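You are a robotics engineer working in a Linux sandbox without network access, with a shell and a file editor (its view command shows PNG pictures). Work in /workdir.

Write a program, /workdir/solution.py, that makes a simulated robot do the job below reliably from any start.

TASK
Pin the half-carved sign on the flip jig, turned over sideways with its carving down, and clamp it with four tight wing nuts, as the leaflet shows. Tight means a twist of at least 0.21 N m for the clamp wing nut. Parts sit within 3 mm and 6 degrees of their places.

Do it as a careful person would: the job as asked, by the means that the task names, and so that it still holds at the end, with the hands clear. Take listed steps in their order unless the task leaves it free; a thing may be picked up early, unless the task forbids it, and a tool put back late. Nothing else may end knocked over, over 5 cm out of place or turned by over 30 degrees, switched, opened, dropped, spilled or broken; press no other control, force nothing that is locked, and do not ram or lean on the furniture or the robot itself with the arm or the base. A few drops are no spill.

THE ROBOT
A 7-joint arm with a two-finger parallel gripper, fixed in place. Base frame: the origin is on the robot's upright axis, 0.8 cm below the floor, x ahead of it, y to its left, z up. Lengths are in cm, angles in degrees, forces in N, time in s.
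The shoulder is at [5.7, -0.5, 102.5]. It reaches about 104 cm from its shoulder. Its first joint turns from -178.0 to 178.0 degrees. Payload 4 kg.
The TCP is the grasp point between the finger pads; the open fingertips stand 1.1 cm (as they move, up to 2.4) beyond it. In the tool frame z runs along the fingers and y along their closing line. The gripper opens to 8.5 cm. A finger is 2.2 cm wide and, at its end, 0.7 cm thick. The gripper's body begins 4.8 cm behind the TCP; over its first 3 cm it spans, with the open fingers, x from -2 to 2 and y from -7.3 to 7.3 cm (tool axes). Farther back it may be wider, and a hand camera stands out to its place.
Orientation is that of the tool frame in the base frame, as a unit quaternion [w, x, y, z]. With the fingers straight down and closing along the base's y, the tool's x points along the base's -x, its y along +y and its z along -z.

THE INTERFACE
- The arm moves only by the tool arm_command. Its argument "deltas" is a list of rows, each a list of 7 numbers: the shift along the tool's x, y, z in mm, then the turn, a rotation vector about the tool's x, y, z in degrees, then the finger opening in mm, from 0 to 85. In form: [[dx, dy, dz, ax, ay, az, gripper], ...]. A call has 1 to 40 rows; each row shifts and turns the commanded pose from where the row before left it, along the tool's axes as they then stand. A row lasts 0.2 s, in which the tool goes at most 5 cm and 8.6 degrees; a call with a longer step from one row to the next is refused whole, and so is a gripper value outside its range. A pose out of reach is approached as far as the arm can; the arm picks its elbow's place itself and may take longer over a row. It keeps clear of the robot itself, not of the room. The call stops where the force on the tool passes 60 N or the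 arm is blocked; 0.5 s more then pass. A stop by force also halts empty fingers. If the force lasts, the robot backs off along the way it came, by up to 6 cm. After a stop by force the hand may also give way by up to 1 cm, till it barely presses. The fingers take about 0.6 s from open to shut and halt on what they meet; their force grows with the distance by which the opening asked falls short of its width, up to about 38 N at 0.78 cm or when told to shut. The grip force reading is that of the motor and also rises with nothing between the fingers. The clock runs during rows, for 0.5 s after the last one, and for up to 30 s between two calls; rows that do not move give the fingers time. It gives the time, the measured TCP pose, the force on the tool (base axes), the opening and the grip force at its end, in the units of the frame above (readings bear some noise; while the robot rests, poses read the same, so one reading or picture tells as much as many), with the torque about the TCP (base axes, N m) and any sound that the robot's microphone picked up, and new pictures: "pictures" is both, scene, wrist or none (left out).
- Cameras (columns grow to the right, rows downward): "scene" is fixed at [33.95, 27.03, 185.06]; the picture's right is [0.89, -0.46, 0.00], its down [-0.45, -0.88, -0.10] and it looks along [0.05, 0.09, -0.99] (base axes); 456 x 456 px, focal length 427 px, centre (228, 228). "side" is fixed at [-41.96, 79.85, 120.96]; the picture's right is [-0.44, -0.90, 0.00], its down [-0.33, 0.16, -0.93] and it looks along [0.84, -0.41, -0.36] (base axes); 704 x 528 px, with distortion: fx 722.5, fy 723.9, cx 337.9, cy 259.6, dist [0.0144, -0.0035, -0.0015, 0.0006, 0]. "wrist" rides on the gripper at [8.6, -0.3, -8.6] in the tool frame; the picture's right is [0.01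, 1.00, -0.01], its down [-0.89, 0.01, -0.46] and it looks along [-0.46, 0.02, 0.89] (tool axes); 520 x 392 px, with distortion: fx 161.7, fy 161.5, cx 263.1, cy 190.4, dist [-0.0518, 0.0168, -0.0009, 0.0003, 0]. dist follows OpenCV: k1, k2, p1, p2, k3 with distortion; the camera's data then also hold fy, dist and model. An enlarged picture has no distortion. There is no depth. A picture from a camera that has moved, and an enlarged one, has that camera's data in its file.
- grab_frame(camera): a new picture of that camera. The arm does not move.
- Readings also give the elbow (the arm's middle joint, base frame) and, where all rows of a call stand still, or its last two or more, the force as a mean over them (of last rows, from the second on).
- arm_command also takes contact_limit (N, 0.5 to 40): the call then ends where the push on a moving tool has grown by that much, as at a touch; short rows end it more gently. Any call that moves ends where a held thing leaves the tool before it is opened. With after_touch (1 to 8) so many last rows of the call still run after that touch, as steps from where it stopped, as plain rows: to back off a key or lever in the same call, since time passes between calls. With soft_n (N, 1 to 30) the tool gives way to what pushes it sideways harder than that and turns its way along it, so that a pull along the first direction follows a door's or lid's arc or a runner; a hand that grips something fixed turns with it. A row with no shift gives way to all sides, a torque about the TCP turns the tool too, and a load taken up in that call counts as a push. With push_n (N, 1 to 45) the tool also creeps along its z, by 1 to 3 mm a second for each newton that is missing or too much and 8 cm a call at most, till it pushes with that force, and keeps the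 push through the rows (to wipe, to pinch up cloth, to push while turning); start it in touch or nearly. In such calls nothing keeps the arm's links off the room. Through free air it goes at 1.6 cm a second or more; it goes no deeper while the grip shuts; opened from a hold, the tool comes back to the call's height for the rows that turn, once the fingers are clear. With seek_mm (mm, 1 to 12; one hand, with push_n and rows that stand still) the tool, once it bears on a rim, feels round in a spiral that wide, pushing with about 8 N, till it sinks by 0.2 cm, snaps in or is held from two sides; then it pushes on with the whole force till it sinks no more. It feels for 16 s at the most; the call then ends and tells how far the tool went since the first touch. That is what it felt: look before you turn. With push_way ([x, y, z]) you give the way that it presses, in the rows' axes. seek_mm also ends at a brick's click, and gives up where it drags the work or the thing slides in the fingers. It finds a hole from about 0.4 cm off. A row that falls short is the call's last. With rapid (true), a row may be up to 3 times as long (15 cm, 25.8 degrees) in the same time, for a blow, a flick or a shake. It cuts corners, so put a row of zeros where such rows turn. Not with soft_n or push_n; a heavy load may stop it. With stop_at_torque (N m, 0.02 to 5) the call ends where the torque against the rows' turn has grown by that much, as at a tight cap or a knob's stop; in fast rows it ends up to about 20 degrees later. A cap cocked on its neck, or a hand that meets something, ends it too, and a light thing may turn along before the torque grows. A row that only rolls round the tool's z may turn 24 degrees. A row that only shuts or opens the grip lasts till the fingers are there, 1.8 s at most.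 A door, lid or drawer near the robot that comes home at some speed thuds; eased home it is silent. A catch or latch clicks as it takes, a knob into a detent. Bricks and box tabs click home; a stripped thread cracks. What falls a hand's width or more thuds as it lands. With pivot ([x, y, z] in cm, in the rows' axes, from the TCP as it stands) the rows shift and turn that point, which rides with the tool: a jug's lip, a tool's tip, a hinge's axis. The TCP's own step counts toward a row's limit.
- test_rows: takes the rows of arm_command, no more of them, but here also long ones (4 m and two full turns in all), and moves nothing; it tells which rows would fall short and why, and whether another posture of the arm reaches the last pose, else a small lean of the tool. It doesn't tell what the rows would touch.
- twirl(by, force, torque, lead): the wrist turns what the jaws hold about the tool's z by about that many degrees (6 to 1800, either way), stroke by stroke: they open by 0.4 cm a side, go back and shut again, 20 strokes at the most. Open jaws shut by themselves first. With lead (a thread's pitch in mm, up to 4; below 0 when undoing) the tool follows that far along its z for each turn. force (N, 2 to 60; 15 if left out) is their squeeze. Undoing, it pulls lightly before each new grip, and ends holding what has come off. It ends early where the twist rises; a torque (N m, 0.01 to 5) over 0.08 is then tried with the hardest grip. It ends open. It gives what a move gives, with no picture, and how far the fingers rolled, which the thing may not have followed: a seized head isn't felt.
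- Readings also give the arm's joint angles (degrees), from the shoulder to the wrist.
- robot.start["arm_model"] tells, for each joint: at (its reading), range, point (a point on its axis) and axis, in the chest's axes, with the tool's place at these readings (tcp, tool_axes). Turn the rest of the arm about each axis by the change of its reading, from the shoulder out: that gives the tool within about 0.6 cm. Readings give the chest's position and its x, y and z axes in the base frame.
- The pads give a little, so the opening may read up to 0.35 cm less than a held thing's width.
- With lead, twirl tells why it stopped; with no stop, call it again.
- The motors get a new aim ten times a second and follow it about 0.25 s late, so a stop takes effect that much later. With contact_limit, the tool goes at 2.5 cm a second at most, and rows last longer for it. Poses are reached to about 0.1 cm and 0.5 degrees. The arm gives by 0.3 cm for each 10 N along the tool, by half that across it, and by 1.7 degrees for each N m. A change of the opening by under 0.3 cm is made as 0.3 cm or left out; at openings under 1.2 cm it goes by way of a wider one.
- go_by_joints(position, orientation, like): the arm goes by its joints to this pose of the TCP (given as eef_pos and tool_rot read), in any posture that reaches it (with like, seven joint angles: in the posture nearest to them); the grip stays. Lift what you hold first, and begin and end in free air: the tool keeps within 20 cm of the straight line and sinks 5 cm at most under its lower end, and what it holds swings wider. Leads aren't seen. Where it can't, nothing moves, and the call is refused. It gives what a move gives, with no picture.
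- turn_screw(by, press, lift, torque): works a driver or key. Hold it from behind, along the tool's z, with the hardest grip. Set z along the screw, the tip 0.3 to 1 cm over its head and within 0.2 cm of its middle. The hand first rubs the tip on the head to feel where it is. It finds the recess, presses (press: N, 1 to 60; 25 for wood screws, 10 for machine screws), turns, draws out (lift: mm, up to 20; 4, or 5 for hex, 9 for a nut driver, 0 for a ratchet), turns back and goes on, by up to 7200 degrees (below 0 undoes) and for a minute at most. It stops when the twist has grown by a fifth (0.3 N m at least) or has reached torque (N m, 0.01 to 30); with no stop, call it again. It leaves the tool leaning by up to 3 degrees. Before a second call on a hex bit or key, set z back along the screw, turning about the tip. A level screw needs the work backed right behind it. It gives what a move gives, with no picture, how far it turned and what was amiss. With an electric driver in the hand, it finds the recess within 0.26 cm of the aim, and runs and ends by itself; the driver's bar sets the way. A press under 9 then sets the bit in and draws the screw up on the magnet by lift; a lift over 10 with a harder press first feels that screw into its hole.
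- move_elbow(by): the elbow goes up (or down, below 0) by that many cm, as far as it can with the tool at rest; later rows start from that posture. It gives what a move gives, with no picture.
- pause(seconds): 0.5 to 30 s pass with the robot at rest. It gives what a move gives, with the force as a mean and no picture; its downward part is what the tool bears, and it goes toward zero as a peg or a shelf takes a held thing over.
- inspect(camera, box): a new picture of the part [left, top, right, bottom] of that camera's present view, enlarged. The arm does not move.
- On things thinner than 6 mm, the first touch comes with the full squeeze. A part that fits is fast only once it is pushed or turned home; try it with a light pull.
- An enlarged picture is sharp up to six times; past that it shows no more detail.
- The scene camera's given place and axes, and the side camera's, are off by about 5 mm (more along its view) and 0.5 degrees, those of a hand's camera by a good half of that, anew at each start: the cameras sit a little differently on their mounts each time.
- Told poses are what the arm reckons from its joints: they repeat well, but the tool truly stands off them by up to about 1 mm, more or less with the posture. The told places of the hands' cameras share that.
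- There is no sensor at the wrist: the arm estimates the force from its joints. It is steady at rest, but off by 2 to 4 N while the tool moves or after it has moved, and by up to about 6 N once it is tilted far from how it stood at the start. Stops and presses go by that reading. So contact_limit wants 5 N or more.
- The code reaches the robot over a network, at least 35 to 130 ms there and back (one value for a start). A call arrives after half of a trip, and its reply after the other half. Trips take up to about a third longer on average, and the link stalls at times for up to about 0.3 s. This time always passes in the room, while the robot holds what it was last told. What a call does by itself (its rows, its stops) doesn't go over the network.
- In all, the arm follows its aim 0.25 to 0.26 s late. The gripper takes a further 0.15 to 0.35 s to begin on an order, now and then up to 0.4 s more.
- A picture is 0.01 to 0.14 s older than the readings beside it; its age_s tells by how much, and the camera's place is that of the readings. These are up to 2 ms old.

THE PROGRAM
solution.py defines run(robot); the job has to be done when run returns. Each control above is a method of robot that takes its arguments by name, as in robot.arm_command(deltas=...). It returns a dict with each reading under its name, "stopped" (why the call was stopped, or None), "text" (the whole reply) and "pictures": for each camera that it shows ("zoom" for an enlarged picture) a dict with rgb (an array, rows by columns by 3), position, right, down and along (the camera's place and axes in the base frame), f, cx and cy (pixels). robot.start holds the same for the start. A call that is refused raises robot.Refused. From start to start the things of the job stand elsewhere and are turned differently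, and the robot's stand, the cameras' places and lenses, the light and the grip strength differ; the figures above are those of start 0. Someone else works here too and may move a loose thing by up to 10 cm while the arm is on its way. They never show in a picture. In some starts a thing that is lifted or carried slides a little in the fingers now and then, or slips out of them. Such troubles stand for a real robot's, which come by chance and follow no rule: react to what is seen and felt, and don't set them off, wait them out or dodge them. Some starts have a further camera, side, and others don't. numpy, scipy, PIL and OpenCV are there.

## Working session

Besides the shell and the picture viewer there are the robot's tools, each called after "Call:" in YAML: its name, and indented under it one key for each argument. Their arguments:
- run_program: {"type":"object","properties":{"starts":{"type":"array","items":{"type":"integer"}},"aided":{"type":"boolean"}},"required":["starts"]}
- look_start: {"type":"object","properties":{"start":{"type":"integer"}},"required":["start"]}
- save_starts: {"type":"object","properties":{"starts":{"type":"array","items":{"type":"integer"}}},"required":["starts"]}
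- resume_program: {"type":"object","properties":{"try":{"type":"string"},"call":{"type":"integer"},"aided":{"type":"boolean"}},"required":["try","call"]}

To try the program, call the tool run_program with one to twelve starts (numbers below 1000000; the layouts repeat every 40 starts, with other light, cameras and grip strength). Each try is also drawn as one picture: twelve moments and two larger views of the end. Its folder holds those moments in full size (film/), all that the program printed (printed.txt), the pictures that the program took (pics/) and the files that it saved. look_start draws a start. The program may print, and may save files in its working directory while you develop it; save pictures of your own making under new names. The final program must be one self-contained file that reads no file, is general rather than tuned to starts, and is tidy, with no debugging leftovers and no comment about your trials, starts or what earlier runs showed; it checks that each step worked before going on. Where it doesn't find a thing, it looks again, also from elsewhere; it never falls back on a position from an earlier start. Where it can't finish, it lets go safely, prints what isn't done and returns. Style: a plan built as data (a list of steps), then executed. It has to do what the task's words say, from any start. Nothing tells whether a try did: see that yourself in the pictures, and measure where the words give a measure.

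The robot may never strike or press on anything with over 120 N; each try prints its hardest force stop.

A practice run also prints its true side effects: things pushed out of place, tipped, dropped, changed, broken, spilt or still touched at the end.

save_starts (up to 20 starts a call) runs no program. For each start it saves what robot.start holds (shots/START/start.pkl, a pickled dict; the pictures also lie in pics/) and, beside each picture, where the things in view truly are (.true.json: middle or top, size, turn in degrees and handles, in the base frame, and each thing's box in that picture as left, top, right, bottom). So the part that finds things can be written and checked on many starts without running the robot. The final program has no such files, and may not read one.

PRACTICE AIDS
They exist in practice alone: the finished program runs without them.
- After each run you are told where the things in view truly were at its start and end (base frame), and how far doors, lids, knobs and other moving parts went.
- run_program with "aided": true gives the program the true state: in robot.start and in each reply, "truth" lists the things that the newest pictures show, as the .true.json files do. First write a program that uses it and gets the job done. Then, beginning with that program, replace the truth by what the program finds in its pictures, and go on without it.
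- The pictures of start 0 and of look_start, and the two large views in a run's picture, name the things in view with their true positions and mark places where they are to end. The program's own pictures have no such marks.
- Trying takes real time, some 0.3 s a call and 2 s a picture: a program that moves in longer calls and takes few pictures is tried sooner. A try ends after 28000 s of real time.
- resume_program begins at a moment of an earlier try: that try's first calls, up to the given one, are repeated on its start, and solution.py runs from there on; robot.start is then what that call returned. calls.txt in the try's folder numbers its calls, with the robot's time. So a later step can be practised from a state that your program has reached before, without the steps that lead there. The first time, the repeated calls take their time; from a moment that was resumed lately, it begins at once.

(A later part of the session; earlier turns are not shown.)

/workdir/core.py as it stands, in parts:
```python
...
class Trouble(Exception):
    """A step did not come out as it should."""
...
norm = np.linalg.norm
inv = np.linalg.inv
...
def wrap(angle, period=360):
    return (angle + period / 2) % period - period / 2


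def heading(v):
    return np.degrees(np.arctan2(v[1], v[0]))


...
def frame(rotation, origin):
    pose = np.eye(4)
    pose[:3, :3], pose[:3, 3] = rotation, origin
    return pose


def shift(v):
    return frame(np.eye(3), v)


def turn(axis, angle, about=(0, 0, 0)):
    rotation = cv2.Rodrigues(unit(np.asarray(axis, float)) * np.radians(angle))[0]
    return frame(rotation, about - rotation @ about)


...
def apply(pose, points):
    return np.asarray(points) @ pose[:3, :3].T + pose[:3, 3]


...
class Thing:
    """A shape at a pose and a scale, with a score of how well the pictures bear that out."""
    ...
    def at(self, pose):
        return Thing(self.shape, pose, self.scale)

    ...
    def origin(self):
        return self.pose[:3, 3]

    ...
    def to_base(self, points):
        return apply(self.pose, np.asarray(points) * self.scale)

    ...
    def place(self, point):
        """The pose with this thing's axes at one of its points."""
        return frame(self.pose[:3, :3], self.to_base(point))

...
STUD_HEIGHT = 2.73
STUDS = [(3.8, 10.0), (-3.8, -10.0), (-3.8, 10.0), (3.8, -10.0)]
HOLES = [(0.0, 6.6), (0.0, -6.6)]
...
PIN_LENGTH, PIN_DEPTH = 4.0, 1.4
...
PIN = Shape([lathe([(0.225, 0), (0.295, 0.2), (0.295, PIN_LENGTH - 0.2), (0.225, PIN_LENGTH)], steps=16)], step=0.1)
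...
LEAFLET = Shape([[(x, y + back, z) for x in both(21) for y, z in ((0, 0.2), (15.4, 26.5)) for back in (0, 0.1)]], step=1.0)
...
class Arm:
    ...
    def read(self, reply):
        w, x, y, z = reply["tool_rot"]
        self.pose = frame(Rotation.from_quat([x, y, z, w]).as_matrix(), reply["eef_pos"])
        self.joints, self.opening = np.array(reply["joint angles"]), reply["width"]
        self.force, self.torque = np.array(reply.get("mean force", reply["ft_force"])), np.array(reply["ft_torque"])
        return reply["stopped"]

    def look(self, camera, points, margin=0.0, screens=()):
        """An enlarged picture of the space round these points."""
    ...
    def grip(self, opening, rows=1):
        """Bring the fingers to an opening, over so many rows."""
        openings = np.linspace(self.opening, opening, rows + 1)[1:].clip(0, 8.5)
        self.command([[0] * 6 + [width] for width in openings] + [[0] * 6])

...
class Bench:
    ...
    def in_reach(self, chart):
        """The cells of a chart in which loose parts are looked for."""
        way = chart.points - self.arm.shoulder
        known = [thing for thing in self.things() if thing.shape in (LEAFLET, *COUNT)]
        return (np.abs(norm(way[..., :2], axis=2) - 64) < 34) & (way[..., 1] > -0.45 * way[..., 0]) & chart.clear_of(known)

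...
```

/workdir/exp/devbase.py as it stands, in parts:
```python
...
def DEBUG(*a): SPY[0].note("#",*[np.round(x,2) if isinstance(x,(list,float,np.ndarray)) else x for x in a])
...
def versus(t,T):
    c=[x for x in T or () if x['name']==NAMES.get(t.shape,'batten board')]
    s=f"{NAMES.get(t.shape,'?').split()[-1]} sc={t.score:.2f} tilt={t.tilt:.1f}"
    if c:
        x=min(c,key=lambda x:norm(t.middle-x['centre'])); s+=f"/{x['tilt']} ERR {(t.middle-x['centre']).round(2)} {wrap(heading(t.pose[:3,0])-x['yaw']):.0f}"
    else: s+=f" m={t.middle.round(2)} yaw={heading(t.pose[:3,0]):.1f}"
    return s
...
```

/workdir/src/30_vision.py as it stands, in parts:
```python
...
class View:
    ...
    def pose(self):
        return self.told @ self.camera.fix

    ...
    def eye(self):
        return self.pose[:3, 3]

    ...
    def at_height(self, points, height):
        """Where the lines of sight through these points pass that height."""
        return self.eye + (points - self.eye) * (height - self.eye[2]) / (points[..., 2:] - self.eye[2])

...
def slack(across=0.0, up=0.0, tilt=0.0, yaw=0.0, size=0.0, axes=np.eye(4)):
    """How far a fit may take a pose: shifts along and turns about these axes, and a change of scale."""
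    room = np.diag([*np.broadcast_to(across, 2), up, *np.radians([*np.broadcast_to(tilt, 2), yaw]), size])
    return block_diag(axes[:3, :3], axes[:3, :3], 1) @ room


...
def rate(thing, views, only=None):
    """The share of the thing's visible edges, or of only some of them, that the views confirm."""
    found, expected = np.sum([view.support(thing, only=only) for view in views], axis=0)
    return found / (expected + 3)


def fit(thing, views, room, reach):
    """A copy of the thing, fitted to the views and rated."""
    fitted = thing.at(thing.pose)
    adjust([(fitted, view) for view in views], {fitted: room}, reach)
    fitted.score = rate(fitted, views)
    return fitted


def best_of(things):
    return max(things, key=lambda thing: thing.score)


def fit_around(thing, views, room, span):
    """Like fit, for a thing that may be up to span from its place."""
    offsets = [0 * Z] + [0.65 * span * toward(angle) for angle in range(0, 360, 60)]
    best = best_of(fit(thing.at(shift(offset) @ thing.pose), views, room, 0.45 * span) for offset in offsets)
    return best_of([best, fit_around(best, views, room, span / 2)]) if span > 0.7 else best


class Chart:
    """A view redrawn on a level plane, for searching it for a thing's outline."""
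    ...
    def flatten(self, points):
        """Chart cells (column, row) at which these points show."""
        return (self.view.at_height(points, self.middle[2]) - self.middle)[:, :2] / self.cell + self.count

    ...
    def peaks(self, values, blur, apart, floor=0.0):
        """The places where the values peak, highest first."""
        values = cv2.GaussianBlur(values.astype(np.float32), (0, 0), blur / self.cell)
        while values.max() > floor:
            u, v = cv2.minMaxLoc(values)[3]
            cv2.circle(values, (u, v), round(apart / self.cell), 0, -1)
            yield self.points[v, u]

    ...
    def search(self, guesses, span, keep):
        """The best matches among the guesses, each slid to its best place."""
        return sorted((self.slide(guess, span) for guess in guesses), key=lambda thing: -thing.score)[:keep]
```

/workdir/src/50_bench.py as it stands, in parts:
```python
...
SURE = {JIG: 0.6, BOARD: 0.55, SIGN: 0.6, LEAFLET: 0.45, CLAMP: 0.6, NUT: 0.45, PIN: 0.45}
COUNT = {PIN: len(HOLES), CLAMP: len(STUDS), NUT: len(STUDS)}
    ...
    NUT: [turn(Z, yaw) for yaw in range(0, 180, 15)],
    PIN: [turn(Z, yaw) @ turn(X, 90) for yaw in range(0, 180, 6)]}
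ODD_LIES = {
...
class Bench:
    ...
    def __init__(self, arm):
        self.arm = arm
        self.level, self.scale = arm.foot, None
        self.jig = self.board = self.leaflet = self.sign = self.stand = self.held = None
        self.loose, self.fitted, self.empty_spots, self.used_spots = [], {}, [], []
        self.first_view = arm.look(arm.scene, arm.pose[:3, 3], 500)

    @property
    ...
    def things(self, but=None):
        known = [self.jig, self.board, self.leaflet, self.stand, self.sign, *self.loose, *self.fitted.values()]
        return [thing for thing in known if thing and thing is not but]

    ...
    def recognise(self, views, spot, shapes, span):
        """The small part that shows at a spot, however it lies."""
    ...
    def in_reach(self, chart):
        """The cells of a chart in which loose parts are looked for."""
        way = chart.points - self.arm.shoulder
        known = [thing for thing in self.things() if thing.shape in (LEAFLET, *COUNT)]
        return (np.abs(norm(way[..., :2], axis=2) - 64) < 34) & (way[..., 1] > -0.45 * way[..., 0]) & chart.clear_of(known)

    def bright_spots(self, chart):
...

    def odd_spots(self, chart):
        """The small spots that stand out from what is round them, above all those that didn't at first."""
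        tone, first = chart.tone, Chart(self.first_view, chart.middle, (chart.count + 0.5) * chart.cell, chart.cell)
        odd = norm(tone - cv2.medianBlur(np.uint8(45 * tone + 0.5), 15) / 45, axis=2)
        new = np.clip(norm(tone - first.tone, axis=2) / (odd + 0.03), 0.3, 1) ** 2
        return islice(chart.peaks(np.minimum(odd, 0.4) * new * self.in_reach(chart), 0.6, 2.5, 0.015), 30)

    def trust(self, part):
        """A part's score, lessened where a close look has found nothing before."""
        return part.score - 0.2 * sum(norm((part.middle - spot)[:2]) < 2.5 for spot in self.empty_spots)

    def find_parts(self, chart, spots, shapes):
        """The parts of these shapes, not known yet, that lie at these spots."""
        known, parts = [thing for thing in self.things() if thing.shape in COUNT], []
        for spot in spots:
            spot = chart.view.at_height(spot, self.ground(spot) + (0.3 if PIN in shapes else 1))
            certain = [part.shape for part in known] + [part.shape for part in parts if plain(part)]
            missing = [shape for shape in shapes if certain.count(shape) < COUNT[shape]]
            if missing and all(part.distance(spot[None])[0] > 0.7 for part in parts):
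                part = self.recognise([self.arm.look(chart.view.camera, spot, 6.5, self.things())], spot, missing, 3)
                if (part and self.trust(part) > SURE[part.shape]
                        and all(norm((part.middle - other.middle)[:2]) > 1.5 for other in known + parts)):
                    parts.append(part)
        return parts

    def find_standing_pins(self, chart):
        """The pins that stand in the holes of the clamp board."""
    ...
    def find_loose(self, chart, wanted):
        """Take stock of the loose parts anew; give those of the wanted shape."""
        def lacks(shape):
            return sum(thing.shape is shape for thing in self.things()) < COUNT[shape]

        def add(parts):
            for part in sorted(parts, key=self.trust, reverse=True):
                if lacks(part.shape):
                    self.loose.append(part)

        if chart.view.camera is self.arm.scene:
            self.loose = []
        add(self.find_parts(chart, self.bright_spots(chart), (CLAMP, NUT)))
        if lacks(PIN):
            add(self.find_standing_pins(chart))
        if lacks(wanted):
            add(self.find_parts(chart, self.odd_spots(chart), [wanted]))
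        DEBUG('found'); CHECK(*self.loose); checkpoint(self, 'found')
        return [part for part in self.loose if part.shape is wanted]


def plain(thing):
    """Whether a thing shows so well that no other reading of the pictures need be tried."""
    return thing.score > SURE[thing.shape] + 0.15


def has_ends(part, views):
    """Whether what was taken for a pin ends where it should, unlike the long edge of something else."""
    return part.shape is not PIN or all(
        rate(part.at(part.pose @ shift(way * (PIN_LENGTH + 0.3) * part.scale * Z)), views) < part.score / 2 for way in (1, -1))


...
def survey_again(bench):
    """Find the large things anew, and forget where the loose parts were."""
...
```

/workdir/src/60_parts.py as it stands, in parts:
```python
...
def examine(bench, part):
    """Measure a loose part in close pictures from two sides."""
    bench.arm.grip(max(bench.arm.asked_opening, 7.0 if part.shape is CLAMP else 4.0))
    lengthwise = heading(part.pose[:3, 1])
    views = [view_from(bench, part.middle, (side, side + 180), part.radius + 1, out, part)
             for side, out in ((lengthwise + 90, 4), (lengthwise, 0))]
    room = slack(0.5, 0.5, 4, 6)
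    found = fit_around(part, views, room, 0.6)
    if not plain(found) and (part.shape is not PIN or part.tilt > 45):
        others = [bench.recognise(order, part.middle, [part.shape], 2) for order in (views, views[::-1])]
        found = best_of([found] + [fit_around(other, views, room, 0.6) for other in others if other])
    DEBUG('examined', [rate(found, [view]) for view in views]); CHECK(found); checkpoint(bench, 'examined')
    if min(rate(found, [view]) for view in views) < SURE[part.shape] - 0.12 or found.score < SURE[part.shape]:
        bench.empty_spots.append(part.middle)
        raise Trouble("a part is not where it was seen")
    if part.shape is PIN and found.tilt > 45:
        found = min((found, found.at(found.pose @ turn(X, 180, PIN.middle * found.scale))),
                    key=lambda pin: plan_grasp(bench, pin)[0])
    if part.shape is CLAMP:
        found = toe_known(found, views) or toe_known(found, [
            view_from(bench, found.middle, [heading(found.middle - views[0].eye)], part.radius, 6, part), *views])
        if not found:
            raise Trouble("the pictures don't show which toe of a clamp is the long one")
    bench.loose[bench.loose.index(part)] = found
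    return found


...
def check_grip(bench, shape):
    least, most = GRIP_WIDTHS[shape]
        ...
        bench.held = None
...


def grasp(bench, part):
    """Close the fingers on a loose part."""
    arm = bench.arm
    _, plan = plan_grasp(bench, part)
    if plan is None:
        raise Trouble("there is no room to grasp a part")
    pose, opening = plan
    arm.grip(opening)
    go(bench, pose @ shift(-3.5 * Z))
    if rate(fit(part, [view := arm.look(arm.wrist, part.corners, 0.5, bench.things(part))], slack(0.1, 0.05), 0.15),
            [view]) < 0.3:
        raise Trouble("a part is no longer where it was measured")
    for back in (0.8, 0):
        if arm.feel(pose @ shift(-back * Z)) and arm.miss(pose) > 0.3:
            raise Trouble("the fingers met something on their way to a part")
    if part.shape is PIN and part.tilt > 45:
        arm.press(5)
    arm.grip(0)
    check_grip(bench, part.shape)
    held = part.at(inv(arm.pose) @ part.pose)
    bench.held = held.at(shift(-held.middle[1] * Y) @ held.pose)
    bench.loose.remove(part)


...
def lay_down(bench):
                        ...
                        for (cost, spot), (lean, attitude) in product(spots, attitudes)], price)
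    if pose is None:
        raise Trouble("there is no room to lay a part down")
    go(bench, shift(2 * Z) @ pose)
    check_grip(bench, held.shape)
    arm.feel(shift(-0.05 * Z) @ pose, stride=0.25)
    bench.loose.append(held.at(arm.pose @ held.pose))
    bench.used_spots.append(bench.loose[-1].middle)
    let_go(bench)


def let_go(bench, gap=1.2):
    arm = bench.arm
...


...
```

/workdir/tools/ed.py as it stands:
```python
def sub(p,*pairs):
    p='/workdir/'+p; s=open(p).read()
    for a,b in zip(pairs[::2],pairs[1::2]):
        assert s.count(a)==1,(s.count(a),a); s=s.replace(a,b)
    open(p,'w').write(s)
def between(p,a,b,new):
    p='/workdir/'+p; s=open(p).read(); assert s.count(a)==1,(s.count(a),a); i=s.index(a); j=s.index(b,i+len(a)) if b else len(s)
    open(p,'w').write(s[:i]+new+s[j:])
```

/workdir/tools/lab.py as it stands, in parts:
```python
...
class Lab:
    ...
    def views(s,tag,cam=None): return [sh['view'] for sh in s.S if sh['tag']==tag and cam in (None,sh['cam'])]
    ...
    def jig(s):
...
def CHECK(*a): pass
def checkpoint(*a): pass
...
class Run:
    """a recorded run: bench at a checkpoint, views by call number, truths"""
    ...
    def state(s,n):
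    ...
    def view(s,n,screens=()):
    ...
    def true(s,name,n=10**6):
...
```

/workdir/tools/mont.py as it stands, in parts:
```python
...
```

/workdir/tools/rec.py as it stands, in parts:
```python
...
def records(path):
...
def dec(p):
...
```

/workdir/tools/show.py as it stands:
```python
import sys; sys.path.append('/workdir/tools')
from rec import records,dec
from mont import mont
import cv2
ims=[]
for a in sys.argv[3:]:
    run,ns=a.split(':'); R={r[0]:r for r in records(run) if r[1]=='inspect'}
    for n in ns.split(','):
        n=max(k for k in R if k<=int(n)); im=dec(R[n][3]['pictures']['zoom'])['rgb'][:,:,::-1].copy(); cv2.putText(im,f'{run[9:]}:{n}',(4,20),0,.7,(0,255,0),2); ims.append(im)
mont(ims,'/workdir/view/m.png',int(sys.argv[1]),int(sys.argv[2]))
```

View /workdir/view/m.png

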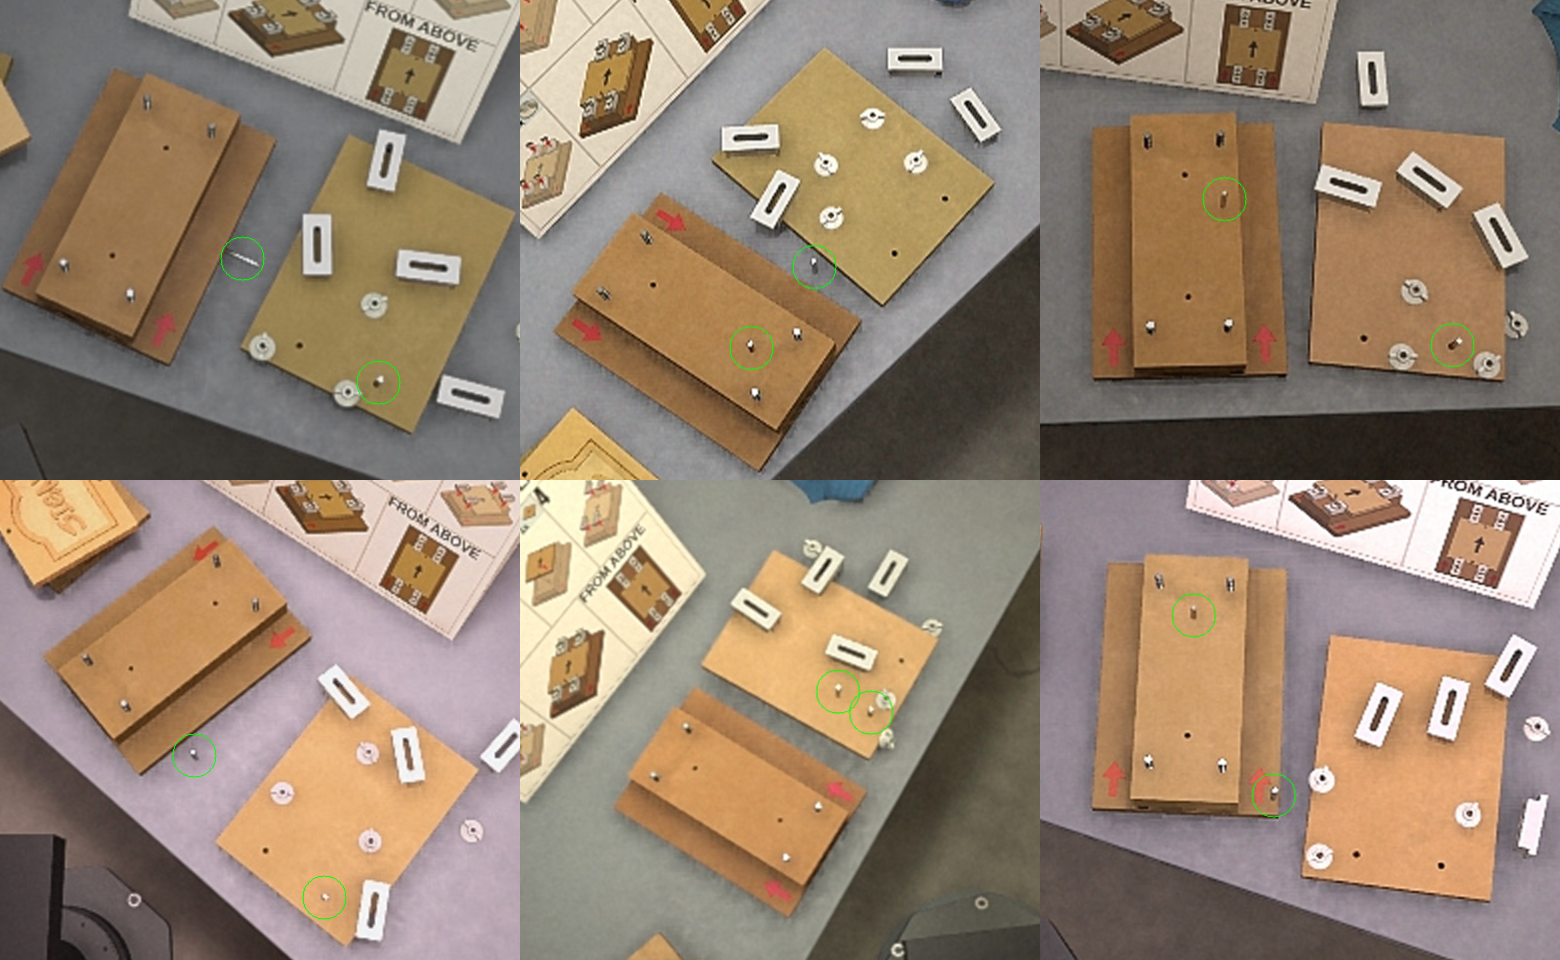

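```bash
cd /workdir && cat > /tmp/p2.py <<'E'
exec(open('/workdir/tools/lab.py').read())
import re
for name in [f'028_start{s}' for s in (1,15,5,8,50,52,4,9,14,19,11,47)]+['027_start1']:
    r=Run(name); log=open(f'runs/{name}/log.txt').read()
    m=re.search(r'\[(\d+)\] # (DROP dowel|TROUBLE the arm was stopped)',log)
    if not m: continue
    n0=int(m.group(1))
    full=[x[0] for x in r.R if x[1]=='inspect' and x[2]['camera']=='scene' and x[2]['box'][2]-x[2]['box'][0]>400]
    ref=max(n for n in full if n<n0); now=min(n for n in full if n>n0)
    nf=min(int(n) for n in re.findall(r'\[(\d+)\] # STATE found',log) if int(n)>n0)
    b=r.state(nf); b.loose=[p for p in b.loose if p.shape is not PIN]
    b.first_view=r.view(ref); v=r.view(now); T=r.true('dowel pin',now)
    ch=Chart(v,v.at_height(v.eye+v.pose[:3,2],b.level),80,.4); f=Chart(b.first_view,ch.middle,80,.4)
    odd=norm(ch.tone-cv2.medianBlur(np.uint8(45*ch.tone+.5),15)/45,axis=2)
    d=ch.tone-f.tone; d=norm(d-cv2.blur(d,(15,15)),axis=2)
    val=np.minimum(np.minimum(odd,d),.4)*b.in_reach(ch)
    vb=cv2.GaussianBlur(val.astype(np.float32),(0,0),1.5)
    out=[]
    for s in islice(ch.peaks(val,.6,2.5,.015),8):
        u,w=ch.flatten(s[None])[0].round().astype(int)
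        k=[i for i,t in enumerate(T) if norm(v.at_height(np.array(t['centre']),b.level)-s)<2]
        out.append('%.2f%s'%(vb[w,u],'*%d'%T[k[0]]['tilt'] if k else ''))
    print(name,ref,now,' '.join(out),[t['tilt'] for t in T])
E
python3 /tmp/p2.py
```

```text
028_start1 33 73 0.16*90 0.14*90 0.08 0.03 0.03 0.03 0.03 0.03 [90, 0]
028_start15 33 116 0.19*0 0.09 0.09 0.08 0.07 0.06 0.06 0.06 [0, 2]
028_start5 34 83 0.18*0 0.09 0.07 0.07 0.06 0.06 0.06 0.06 [0, 0]
028_start8 33 76 0.16*0 0.11 0.04 0.03 0.03 0.03 0.03 0.03 [0, 0]
028_start50 32 73 0.16*0 0.06 0.04 0.03 0.03 0.03 0.03 0.03 [0, 0]
028_start52 32 118 0.14*1 0.12 0.11 0.05 0.05 0.04 0.04 0.04 [1, 1]
028_start4 32 85 0.22*0 0.07 0.06 0.05 0.04 0.04 0.04 0.04 [0, 0]
028_start9 33 73 0.03*0 0.02 0.02 0.02 0.02 0.02 0.02 0.02 [0, 0]
028_start14 31 109 0.10*90 0.08*90 0.08 0.07 0.07 0.06 0.05 0.05 [90, 0]
028_start19 33 121 0.10 0.07 0.05 0.05 0.05 0.04 0.04 0.04 [0, 0]
028_start11 33 121 0.16*90 0.09 0.08 0.04 0.03 0.02 0.02 0.02 [90, 0]
028_start47 33 116 0.13*90 0.12 0.10*90 0.06 0.04 0.03 0.03 0.03 [1, 90]Traceback (most recent call last):
  File "/tmp/p2.py", line 10, in <module>
    nf=min(int(n) for n in re.findall(r'\[(\d+)\] # STATE found',log) if int(n)>n0)
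ValueError: min() iterable argument is empty
```

```bash
cd /workdir && cat > /tmp/e3.py <<'E'
import sys; sys.path.append('/workdir/tools')
from ed import sub,between
sub('src/50_bench.py','PIN: [turn(Z, yaw) @ turn(X, 90) for yaw in range(0, 180, 6)]}','PIN: [np.eye(4)] + [turn(Z, yaw) @ turn(X, 90) for yaw in range(0, 180, 6)]}',
'''        self.jig = self.board = self.leaflet = self.sign = self.stand = self.held = None
''','''        self.jig = self.board = self.leaflet = self.sign = self.stand = self.held = self.first_view = None
''','''        self.first_view = arm.look(arm.scene, arm.pose[:3, 3], 500)
''','',
'''    return part.shape is not PIN or all(''','''    return part.shape is not PIN or part.tilt < 45 or all(''',
'"""Whether what was taken for a pin ends','"""Whether what was taken for a lying pin ends',
'''            certain = [part.shape for part in known] + [part.shape for part in parts if plain(part)]''',
'''            certain = [part.shape for part in known] + [part.shape for part in parts if plain(part) or part.shape is PIN]''')
between('src/50_bench.py','    def odd_spots(self, chart):','    def trust','''    def odd_spots(self, chart):
        """The small spots that stand out from what is round them, above all those that didn't at first."""
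        odd = norm(chart.tone - cv2.medianBlur(np.uint8(45 * chart.tone + 0.5), 15) / 45, axis=2)
        if self.first_view and chart.view.camera is self.arm.scene:
            change = chart.tone - Chart(self.first_view, chart.middle, (chart.count + 0.5) * chart.cell, chart.cell).tone
            odd = np.clip(norm(change - cv2.blur(change, (15, 15)), axis=2), odd / 10, odd)
        return islice(chart.peaks(np.minimum(odd, 0.4) * self.in_reach(chart), 0.6, 2.5, 0.015), 30)

''')
between('src/50_bench.py','''        if lacks(PIN):
            add(self.find_standing_pins(chart))''',"        DEBUG('found')",'''        pins = self.find_standing_pins(chart) if lacks(PIN) else []
        add(filter(plain, pins))
        if lacks(wanted):
            add(pins + self.find_parts(chart, self.odd_spots(chart), [wanted]))
        add(pins)
        if len(pins) == COUNT[PIN] and not self.begun and chart.view.camera is self.arm.scene:
            self.first_view = chart.view
''')
E
python3 /tmp/e3.py; grep -h "CHECK pin" runs/02[5-8]*/log.txt | awk '$1+0==0{n=substr($1,2)+0; if(n<60) print $5}' | sort | uniq -c | head -12
```

```text
      1 sc=0.55
      1 sc=0.59
      1 sc=0.63
      2 sc=0.65
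      3 sc=0.66
      1 sc=0.67
      1 sc=0.68
      2 sc=0.69
      2 sc=0.70
      3 sc=0.72
      3 sc=0.73
      2 sc=0.75
```

```bash
cd /workdir && cat > /tmp/e4.py <<'E'
import sys; sys.path.append('/workdir/tools')
from ed import sub,between
sub('src/50_bench.py','''        if lacks(wanted):
            add(pins + self.find_parts(chart, self.odd_spots(chart), [wanted]))
        add(pins)
        if len(pins) == COUNT[PIN] and not self.begun and chart.view.camera is self.arm.scene:
            self.first_view = chart.view
''','''        add(pins + (self.find_parts(chart, self.odd_spots(chart), [wanted]) if lacks(wanted) else []))
        self.first_view = self.first_view or chart.view
''','''                if lacks(part.shape):
''','''                if lacks(part.shape) and is_apart(part, self.loose):
''','''                if (part and self.trust(part) > SURE[part.shape]
                        and all(norm((part.middle - other.middle)[:2]) > 1.5 for other in known + parts)):
''','''                if part and self.trust(part) > SURE[part.shape] and is_apart(part, known + parts):
''','''def has_ends(''','''def is_apart(part, others):
    return all(norm((part.middle - other.middle)[:2]) > 1.5 for other in others)


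def has_ends(''',
'''        known = [thing for thing in self.things() if thing.shape in (LEAFLET, *COUNT)]
''','''        known = [thing for thing in self.things() if thing.shape in (LEAFLET, *COUNT)]
        known += [Thing(PIN, self.jig.place((*stud, STUD_HEIGHT - PIN_LENGTH)), self.scale) for stud in STUDS]
''')
sub('src/65_pins.py','''    let_go(bench)
    survey_again(bench)
''','''    let_go(bench)
    survey_again(bench)
    bench.first_view = None
''')
between('src/60_parts.py','    room = slack(0.5, 0.5, 4, 6)','    if part.shape is PIN and found.tilt > 45:','''    room = slack(0.5, 0.5, 4, 6)

    def shows(found):
        return found.score > SURE[part.shape] and min(rate(found, [view]) for view in views) > SURE[part.shape] - 0.12

    found = fit_around(part, views, room, 0.6)
    if not (shows(found) if part.shape is PIN else plain(found)):
        others = [bench.recognise(order, part.middle, [part.shape], 2) for order in (views, views[::-1])]
        found = best_of([found] + [fit_around(other, views, room, 0.6) for other in others if other])
    DEBUG('examined', [rate(found, [view]) for view in views]); CHECK(found); checkpoint(bench, 'examined')
    if not (shows(found) and has_ends(found, views)):
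        bench.empty_spots.append(part.middle)
        raise Trouble("a part is not where it was seen")
''')
sub('src/60_parts.py','''    arm.grip(0)
    check_grip(bench, part.shape)
    held = part.at''','''    arm.grip(0)
    if arm.opening < 0.2:
        bench.empty_spots.append(part.middle)
    check_grip(bench, part.shape)
    held = part.at''')
E
python3 /tmp/e4.py; cat > /tmp/p3.py <<'E'
exec(open('/workdir/tools/lab.py').read())
import re
for name in [f'028_start{s}' for s in (1,15,5,8,50,52,4,9,14,19,11,47)]:
    r=Run(name); log=open(f'runs/{name}/log.txt').read()
    n0=int(re.search(r'\[(\d+)\] # (DROP dowel)',log).group(1))
    full=[x[0] for x in r.R if x[1]=='inspect' and x[2]['camera']=='scene' and x[2]['box'][2]-x[2]['box'][0]>400]
    ref=max(n for n in full if n<n0); now=min(n for n in full if n>n0)
    nf=min(int(n) for n in re.findall(r'\[(\d+)\] # STATE found',log) if int(n)>n0)
    b=r.state(nf); b.first_view=r.view(ref); v=r.view(now); T=r.true('dowel pin',now)
    Z_=[x for x in r.R if x[1]=='inspect' and now<=x[0]<=nf]
    def insp(camera,box):
        x=min(Z_,key=lambda x:np.abs(np.array(x[2]['box'])-box).sum()); return {'pictures':{'zoom':dec(x[3]['pictures']['zoom'])}}
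    r.a.robot.inspect=insp
    P=b.find_loose(Chart(v,v.at_height(v.eye+v.pose[:3,2],b.level),80,.4),PIN)
    print(name,[versus(p,T) for p in P])
E
python3 /tmp/p3.py | grep -v "^# found"; bash tools/calls.sh 028_start11 60 110 130 | grep -v "^\[[0-9]*\] # STATE"
```

```text
028_start1 ['pin sc=0.66 tilt=0.2/0 ERR [-0.05  0.04 -0.02] 4', 'pin sc=0.53 tilt=90.6/90 ERR [-0.11 -0.15 -0.04] 2']
028_start15 ['pin sc=0.75 tilt=4.0/0 ERR [-0.1  -0.06 -0.11] -83']
028_start5 ['pin sc=0.73 tilt=0.3/0 ERR [ 0.13 -0.14 -0.2 ] 89', 'pin sc=0.81 tilt=2.3/0 ERR [-0.16 -0.   -0.1 ] -52']
028_start8 ['pin sc=0.64 tilt=0.8/0 ERR [ 0.    0.05 -0.06] -28', 'pin sc=0.56 tilt=2.5/0 ERR [-7.23  5.6   1.19] -172']
028_start50 ['pin sc=0.73 tilt=0.3/0 ERR [-0.    0.08  0.02] 16', 'pin sc=0.88 tilt=0.9/0 ERR [0.   0.01 0.03] -55']
028_start52 ['pin sc=0.65 tilt=91.0/1 ERR [-13.81   8.36  -3.83] -150']
028_start4 ['pin sc=0.83 tilt=0.2/0 ERR [ 0.01 -0.14 -0.02] 106', 'pin sc=0.85 tilt=0.1/0 ERR [ 0.07 -0.12 -0.02] 1']
028_start9 ['pin sc=0.79 tilt=0.1/0 ERR [ 0.1   0.05 -0.04] 101', 'pin sc=0.76 tilt=0.1/0 ERR [ 0.1   0.06 -0.04] -37']
028_start14 ['pin sc=0.83 tilt=91.5/90 ERR [-36.25  26.83  -0.11] 23']
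028_start19 ['pin sc=0.79 tilt=0.7/0 ERR [0.1  0.11 0.08] 119']
028_start11 ['pin sc=0.71 tilt=0.1/0 ERR [0.07 0.04 0.02] -6', 'pin sc=0.66 tilt=85.1/90 ERR [ 0.01 -0.11  0.16] -1']
028_start47 ['pin sc=0.77 tilt=89.8/90 ERR [0.11 0.07 0.05] -0']
[60] arm 3 t63 [43.69 15.0 84.25] F [-1.0 0.1 0.5] M [-0.01 -0.07 0.06] w 5.04 
[62] arm 13 t66 [40.78 17.73 84.26] F [-0.2 -0.9 0.1] M [0.07 -0.04 0.05] w 5.04 
[63] # examined [0.81 0.6 ]
[63] # CHECK pin sc=0.72 tilt0 ERR [-0.01 0.04 -0.01] 149
[64] arm 2 t68 [40.81 17.73 84.27] F [-0.1 -0.9 0.1] M [0.08 -0.06 0.04] w 1.91 
[65] arm 3 t69 [40.74 17.76 82.35] F [-1.5 -0.8 0.3] M [-0.04 -0.1 -0.04] w 1.91 
[67] arm 7 {cl7} t71 [40.72 17.69 79.75] F [-1.0 -1.1 1.3] M [-0.04 0.09 -0.03] w 1.91 
[68] arm 3 {cl7} t72 [40.65 17.75 78.9] F [-2.1 -0.7 0.2] M [0.06 -0.11 0.0] w 1.91 
[69] arm 2 t74 [40.65 17.74 78.91] F [-2.0 -0.7 0.4] M [0.04 -0.08 0.0] w 0.59 
[70] arm 5 t75 [40.65 17.78 81.4] F [-1.8 -1.2 -0.6] M [0.02 -0.07 0.01] w 0.59 
[71] arm 4 t77 [40.6 17.84 90.62] F [-1.9 -0.2 -1.0] M [-0.11 -0.07 0.06] w 0.59 
[72] arm 7 t80 [27.45 33.82 90.52] F [-0.8 -0.6 0.3] M [-0.03 -0.17 0.15] w 0.59 
[73] arm 2 t81 [27.48 33.81 86.27] F [0.0 -1.3 -0.7] M [0.09 0.09 0.31] w 0.59 
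[74] # held 0.49 [0.01 0.03 0.01] 0.36
[75] # whole 0.8 0.8 [-0. -0. -0.03]
[76] arm 3 t82 [27.34 33.82 85.09] F [-0.3 -1.1 0.8] M [0.16 0.04 0.1] w 0.59 
[77] arm 2 t83 [27.34 33.83 84.83] F [-1.0 -2.0 5.7] M [0.11 0.17 0.06] w 0.59 
[78] arm 1 t84 [27.38 33.84 84.82] F [-1.7 -2.9 14.2] M [-0.13 0.21 0.23] w 0.59 
[79] arm 7 {push_n: 4} t86 [27.39 33.84 84.82] F [-0.7 -1.3 5.1] M [-0.01 0.18 0.23] w 0.59 
[80] arm 6 {push_n: 10} t88 [27.39 33.83 84.82] F [-1.0 -1.2 11.2] M [-0.03 0.19 0.24] w 0.59 
[81] arm 6 {push_n: 15} t90 [27.36 33.82 84.81] F [0.4 -1.3 14.8] M [0.05 0.03 0.17] w 0.59 
[82] arm 6 {push_n: 9.0} t91 [27.36 33.83 84.81] F [0.5 -1.6 10.9] M [0.03 0.02 0.16] w 0.59 
[83] arm 6 {push_n: 3.0} t93 [27.37 33.85 84.81] F [1.6 -1.3 2.8] M [0.03 -0.03 0.16] w 0.59 
[84] arm 1 t94 [27.27 33.77 86.2] F [-0.3 -0.8 -0.3] M [0.21 -0.02 -0.08] w 0.59 
[85] # held 0.55 [ 0. 0.05 -0. ] 1.04
[86] # whole 0.81 0.81 [-0. -0. -0.03]
[87] arm 3 t95 [27.23 33.85 85.15] F [-0.1 -1.2 0.2] M [-0.02 0.08 0.22] w 0.59 
[88] arm 2 t96 [27.25 33.85 84.85] F [-0.7 -2.8 7.4] M [-0.01 0.25 0.03] w 0.59 
[89] arm 1 t97 [27.35 34.04 84.8] F [-1.2 -3.8 12.5] M [-0.11 0.08 0.12] w 0.59 
[90] arm 7 {push_n: 8 seek_mm: 2} t114 [27.36 34.03 84.45] F [-0.2 -0.3 7.7] M [0.14 -0.02 0.14] w 0.59 {the tool went since the f
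[91] arm 6 {push_n: 10} t116 [27.4 34.02 84.44] F [-0.3 -0.4 10.0] M [0.07 -0.11 0.08] w 0.59 
[92] arm 6 {push_n: 15} t117 [27.38 34.02 84.42] F [1.0 -0.3 13.8] M [0.04 -0.11 0.05] w 0.59 
[93] arm 6 {push_n: 9.0} t119 [27.39 34.03 84.42] F [1.4 -0.3 7.6] M [0.09 -0.14 0.07] w 0.59 
[94] arm 6 {push_n: 3.0} t121 [27.39 34.04 84.42] F [1.8 -0.7 4.1] M [0.05 -0.15 0.08] w 0.59 
[95] arm 1 t122 [27.21 33.77 86.18] F [0.1 -1.7 -1.5] M [-0.18 0.04 -0.04] w 0.59 
[96] # held 0.56 [ 0.01 -0.05 -0. ] 0.18
[97] # whole 0.8 0.8 [-0. -0. -0.04]
[98] arm 3 t123 [27.18 33.78 85.08] F [0.3 -1.4 0.1] M [0.08 0.1 0.23] w 0.59 
[99] arm 2 t124 [27.23 33.81 84.76] F [-0.9 -1.6 5.4] M [0.01 0.05 0.09] w 0.59 
[100] arm 1 t125 [27.23 33.82 84.76] F [-1.6 -2.3 6.9] M [-0.04 0.04 0.18] w 0.59 
[101] arm 1 t126 [27.23 33.82 84.76] F [-1.7 -2.7 9.1] M [-0.07 0.05 0.19] w 0.59 
[102] arm 7 {push_n: 8 seek_mm: 3} t142 [27.21 33.79 84.33] F [2.5 1.1 7.3] M [-0.02 0.03 0.23] w 0.59 {the tool went since the fi
[103] arm 6 {push_n: 10} t144 [27.21 33.79 84.32] F [2.7 0.9 9.4] M [-0.02 0.02 -0.01] w 0.59 
[104] arm 6 {push_n: 15} t146 [27.2 33.77 84.32] F [2.6 1.2 15.4] M [-0.01 0.03 -0.01] w 0.59 
[105] arm 6 {push_n: 9.0} t148 [27.2 33.78 84.32] F [2.8 1.1 9.3] M [-0.02 0.01 0.01] w 0.59 
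[106] arm 6 {push_n: 3.0} t149 [27.21 33.79 84.32] F [1.4 1.1 3.4] M [0.03 0.07 0.05] w 0.59 
[107] arm 1 t150 [27.01 33.65 86.14] F [-0.6 -1.1 -0.7] M [-0.05 0.07 0.0] w 0.59 
[108] arm 1 t151 [27.31 33.92 86.23] F [-0.6 -1.0 -0.7] M [0.14 -0.09 -0.21] w 0.59 
[108] # TROUBLE a pin doesnt find its hole
[109] arm 6 t153 [27.36 33.98 89.25] F [-1.0 -1.0 -1.3] M [0.12 -0.01 0.12] w 0.59 
[110] arm 1 t154 [27.34 33.89 90.66] F [-1.8 -1.0 -0.5] M [-0.07 -0.09 0.0] w 0.59 
```

```bash
cd /workdir && cat > /tmp/p4.py <<'E'
exec(open('/workdir/tools/lab.py').read())
r=Run('028_start11',63)
for x in r.R:
    if 63<=x[0]<=112 and isinstance(x[3],dict) and x[3].get('truth') and x[1]=='inspect':
        v=r.view(x[0]); T=[t for t in x[3]['truth'] if t['name']=='dowel pin']; J=[t for t in x[3]['truth'] if t['name']=='flip jig']
        print(x[0],[(apply(inv(r.a.pose),t['centre']).round(2),t['tilt'],t['foot_top_z']) for t in T][:1],J and J[0]['centre'],r.a.pose[:3,2].round(3))
print(r.b.jig.to_base([(*h,0) for h in HOLES]),r.b.scale)
E
python3 /tmp/p4.py; grep -E "^\[(90|102)\]" runs/028_start11/log.txt | grep -o "the tool went.*"; python3 tools/show.py 4 300 028_start11:66,74,75,85,86,96 028_start15:66,67
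```

```text
63 [(array([-0.04, -0.04,  7.56]), 0, [74.6, 78.8])] [32.5, 38.5, 78.5] [-0.003 -0.003 -1.   ]
66 [(array([-0.07,  0.05,  5.65]), 0, [74.6, 78.8])] [32.5, 38.5, 78.5] [-0.001  0.004 -1.   ]
74 [(array([0.01, 0.03, 2.97]), 1, [81.2, 85.4])] [32.5, 38.5, 78.5] [-0.002 -0.001 -1.   ]
75 [(array([0.01, 0.03, 2.97]), 1, [81.2, 85.4])] [32.5, 38.5, 78.5] [-0.002 -0.001 -1.   ]
85 [(array([0.08, 0.1 , 3.  ]), 1, [81.1, 85.3])] [32.5, 38.5, 78.5] [-0.     0.004 -1.   ]
86 [(array([0.08, 0.1 , 3.  ]), 1, [81.1, 85.3])] [32.5, 38.5, 78.5] [-0.     0.004 -1.   ]
96 [(array([0.08, 0.01, 2.88]), 2, [81.2, 85.4])] [32.5, 38.5, 78.5] [ 0.015 -0.01  -1.   ]
97 [(array([0.08, 0.01, 2.88]), 2, [81.2, 85.4])] [32.5, 38.5, 78.5] [ 0.015 -0.01  -1.   ]
[[27.421 33.893 80.021]
 [37.566 43.212 80.021]] 1.0435837968640358
the tool went since the first touch': [-0.01, -0.01, -0.32]}
the tool went since the first touch': [-0.03, -0.03, -0.44]}
```

View /workdir/view/m.png

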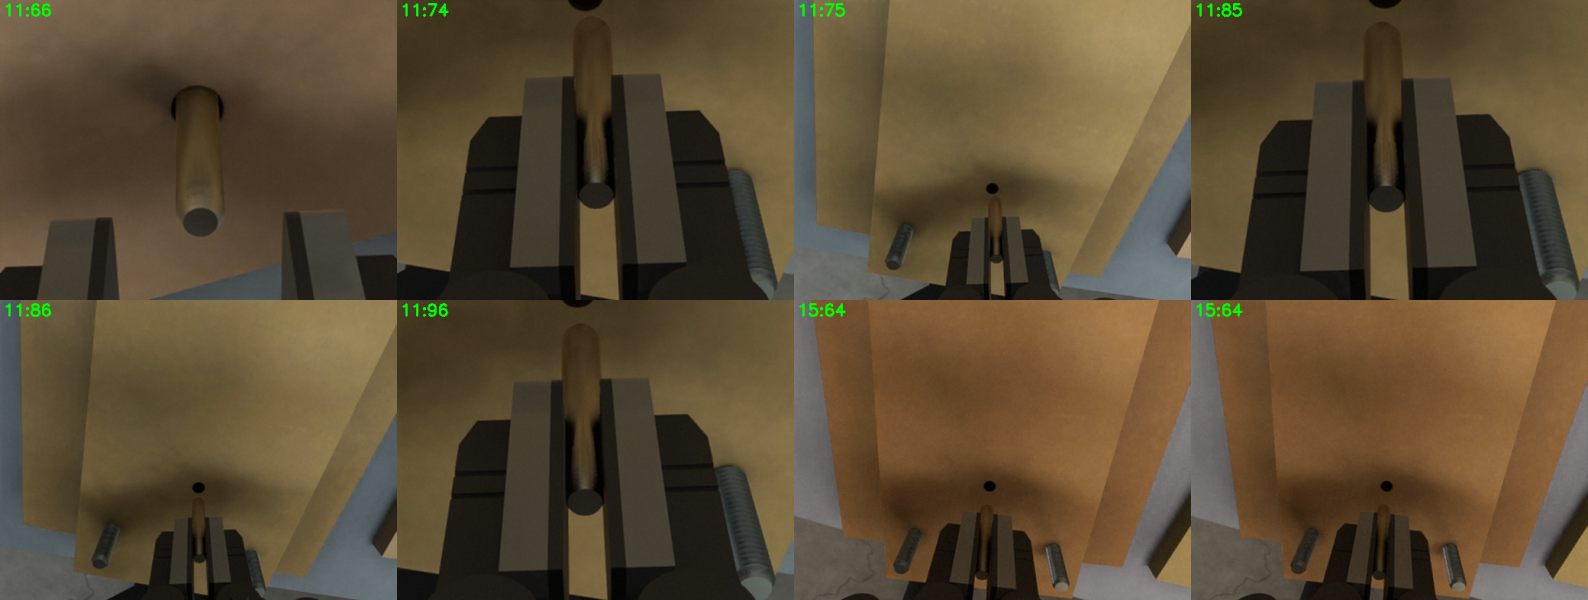

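```bash
cd /workdir && cat > /tmp/p5.py <<'E'
exec(open('/workdir/tools/lab.py').read())
import re
N=0
for d in sorted(glob.glob('runs/02[0-8]*')):
    try: R=records(d[5:]); log=open(d+'/log.txt').read()
    except Exception as e: continue
    pose=None; gp=None; lastT=None; w=9; out=[]
    for x in R:
        if not isinstance(x[3],dict): continue
        if 'eef_pos' in x[3]:
            q=x[3]['tool_rot']; pose=frame(Rotation.from_quat([*q[1:],q[0]]).as_matrix(),x[3]['eef_pos'])
        if x[1]=='arm_command':
            ask=x[2]['deltas'][-1][6]
            if ask==0 and w>0 and x[3]['width']>.3 and lastT:
                t=min([t for t in lastT if t['name'] in('dowel pin','toe clamp','clamp wing nut','half-carved sign')],key=lambda t:norm(t['centre']-apply(pose,2*Z))-(7 if 'sign' in t['name'] else 0),default=None)
                if t: gp=(t['name'],apply(inv(pose),t['centre']),t['tilt'],wrap(t['yaw']-heading(pose[:3,0])))
            if ask>0: gp=None
            w=ask
        if x[1]=='inspect' and x[3].get('truth'):
            lastT=x[3]['truth']
            if gp:
                c=[t for t in lastT if t['name']==gp[0]]
                if c:
                    t=min(c,key=lambda t:norm(t['centre']-apply(pose,gp[1]))); dd=apply(inv(pose),t['centre'])-gp[1]; N+=1
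                    if norm(dd*(1,0,1))>.22 and (gp[2]<10): out.append(f"{x[0]} {gp[0].split()[-1]} {dd.round(2)} tilt {gp[2]}>{t['tilt']}")
                gp=None
    if out: print(d[5:],'; '.join(out))
print(N)
E
python3 /tmp/p5.py | cut -c1-330
```

```text
020_start10 146 sign [0.15 2.37 0.49] tilt 0>18; 168 sign [-0.06 -3.41  1.27] tilt 0>26
020_start19 133 sign [ 0.09 -2.48  0.81] tilt 0>25; 157 sign [ 0.07 -2.66  0.77] tilt 0>25
020_start3 140 sign [ 0.19 -1.4   0.2 ] tilt 0>12
020_start5 138 sign [-0.07  2.35  0.65] tilt 0>25
025_start16 212 sign [ 0.06 -3.09  0.95] tilt 0>25
025_start5 249 sign [-0.07 -2.24  0.57] tilt 0>25; 273 sign [ 0.29 -0.27  0.12] tilt 0>11
026_start0 148 sign [-0.09  3.25  1.18] tilt 0>26; 224 clamp [-0.05  0.08  0.36] tilt 0>1
026_start16 151 sign [ 0.02 -3.07  0.88] tilt 0>26
026_start2 292 clamp [-0.09  0.05  0.26] tilt 0>1; 354 clamp [-0.03  0.19  0.42] tilt 0>1
026_start7 242 clamp [ 0.22 -0.03 -0.05] tilt 0>0; 275 clamp [ 0.24 -0.15 -0.01] tilt 0>1; 308 clamp [ 0.15 -0.14 -0.21] tilt 0>0
027_start10 146 sign [-0.1  -3.06  0.93] tilt 0>26; 170 sign [0.12 3.53 1.15] tilt 0>26
027_start17 185 sign [ 0.01 -2.9   0.82] tilt 0>25; 207 sign [ 0.05 -1.82  0.46] tilt 0>17
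027_start3 183 sign [ 0.01 -1.31  0.26] tilt 0>11; 224 sign [-0.    3.57  1.17] tilt 0>25
027_start50 169 sign [-0.02 -4.01  1.69] tilt 0>34; 193 sign [ 0.11 -3.21  0.99] tilt 0>26
027_start56 136 sign [ 0.15 -2.84  0.79] tilt 0>25; 326 nut [ 0.23 -0.07  0.02] tilt 0>2
028_start11 74 pin [-0.01 -0.04  0.76] tilt 0>1; 287 sign [-0.04 -4.14  1.79] tilt 0>34
028_start14 333 sign [-0.18  0.52  0.17] tilt 0>7; 354 sign [-0.07 -2.19  0.42] tilt 0>18; 799 nut [ 0.2  -0.03  0.11] tilt 0>2
028_start19 213 sign [ 0.14 -2.45  0.83] tilt 0>25; 236 sign [ 0.12 -2.67  0.72] tilt 0>25
028_start9 219 sign [-0.46  4.3   1.87] tilt 0>33; 252 sign [0.67 3.93 2.21] tilt 0>34; 273 sign [0.01 3.38 1.17] tilt 0>24
271
```

```bash
cd /workdir && cat > /tmp/p6.py <<'E'
exec(open('/workdir/tools/lab.py').read())
import re
for d in sorted(glob.glob('runs/02[78]*')):
    r=Run(d[5:],60); pose=None; k=0; prev=0; out=[]
    if not r.b.scale: continue
    for x in r.R:
        if not isinstance(x[3],dict): continue
        if 'width' in x[3] and x[1]!='inspect': w=x[3]['width']
        if x[1]=='inspect' and x[2]['camera']=='wrist' and .4<w<.8 and x[0]>prev+1 and k<2:
            prev=x[0]; k+=1; v=r.view(x[0]); T=[t for t in x[3]['truth'] if t['name']=='dowel pin']
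            if not T: continue
            t=min(T,key=lambda t:norm(t['centre']-r.a.pose[:3,3]))
            if norm(t['centre']-r.a.pose[:3,3])>5: continue
            p=Thing(PIN,shift(t['centre']-2*r.b.scale*Z),r.b.scale); ends=np.abs(PIN.tangents[:,2])<.5
            S=[fit(p.at(shift(-dn*Z)@p.pose),[v],slack(.03,.03,.5,1),.15) for dn in np.arange(-.75,1.1,.15)]
            sc=np.array([rate(s,[v],ends) for s in S]); far=[q for q,s in zip(sc,S) if abs(s.origin[2]-p.origin[2])>.2]
            out.append(f"{x[0]} best {S[sc.argmax()].origin[2]-p.origin[2]:.2f} {sc.max():.2f} at0 {sc[5]:.2f}/{S[5].score:.2f} far {max(far):.2f}")
    print(d[5:],' | '.join(out))
E
python3 /tmp/p6.py
```

```text
027_start1 162 best 0.13 0.63 at0 0.59/0.78 far 0.60 | 173 best 0.02 0.64 at0 0.64/0.79 far 0.55
027_start10 74 best 0.03 0.63 at0 0.63/0.80 far 0.52 | 113 best 0.15 0.51 at0 0.51/0.73 far 0.43
027_start3 93 best -0.11 0.54 at0 0.51/0.61 far 0.35 | 142 best -0.23 0.43 at0 0.40/0.65 far 0.43
027_start4 74 best 0.13 0.74 at0 0.61/0.74 far 0.54 | 114 best 0.00 0.59 at0 0.59/0.74 far 0.45
027_start44 63 best 0.01 0.60 at0 0.60/0.76 far 0.55 | 107 best -0.13 0.54 at0 0.52/0.70 far 0.50
027_start47 80 best 0.02 0.56 at0 0.56/0.73 far 0.50 | 117 best -0.11 0.59 at0 0.56/0.64 far 0.20
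027_start50 64 best -0.09 0.59 at0 0.55/0.73 far 0.49 | 107 best -0.10 0.42 at0 0.41/0.68 far 0.33
027_start52 72 best 0.02 0.58 at0 0.58/0.49 far 0.39 | 92 best 0.32 0.40 at0 0.21/0.41 far 0.40
027_start56 62 best 0.03 0.67 at0 0.67/0.47 far 0.65 | 101 best 0.02 0.49 at0 0.49/0.72 far 0.42
027_start7 71 best 0.13 0.53 at0 0.17/0.44 far 0.27 | 113 best -0.12 0.46 at0 0.45/0.60 far 0.30
027_start9 77 best -0.09 0.58 at0 0.57/0.79 far 0.21 | 96 best 0.01 0.59 at0 0.59/0.34 far 0.51
028_start1 117 best -0.12 0.59 at0 0.48/0.56 far 0.33
028_start11 74 best -0.13 0.72 at0 0.67/0.78 far 0.64 | 85 best -0.11 0.63 at0 0.61/0.76 far 0.60
028_start14 60 best -0.16 0.58 at0 0.39/0.57 far 0.58 | 282 best 0.16 0.59 at0 0.54/0.55 far 0.57
028_start15 63 best -0.00 0.61 at0 0.61/0.79 far 0.54
028_start19 72 best 0.02 0.36 at0 0.36/0.63 far 0.20 | 167 best 0.00 0.50 at0 0.50/0.65 far 0.24
028_start4 155 best -0.10 0.64 at0 0.63/0.76 far 0.55 | 317 best -0.58 0.71 at0 0.68/0.81 far 0.71
028_start47 73 best -0.12 0.55 at0 0.54/0.73 far 0.52 | 261 best -0.28 0.67 at0 0.65/0.74 far 0.67
028_start5 163 best -0.11 0.56 at0 0.54/0.70 far 0.51
028_start50 147 best 0.06 0.69 at0 0.69/0.81 far 0.67
028_start52 72 best -0.10 0.76 at0 0.74/0.45 far 0.39
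028_start8 120 best -0.12 0.44 at0 0.42/0.51 far 0.38 | 130 best -0.24 0.61 at0 0.59/0.75 far 0.61
028_start9 124 best -0.11 0.54 at0 0.54/0.71 far 0.27 | 172 best -0.11 0.55 at0 0.52/0.73 far 0.39
```

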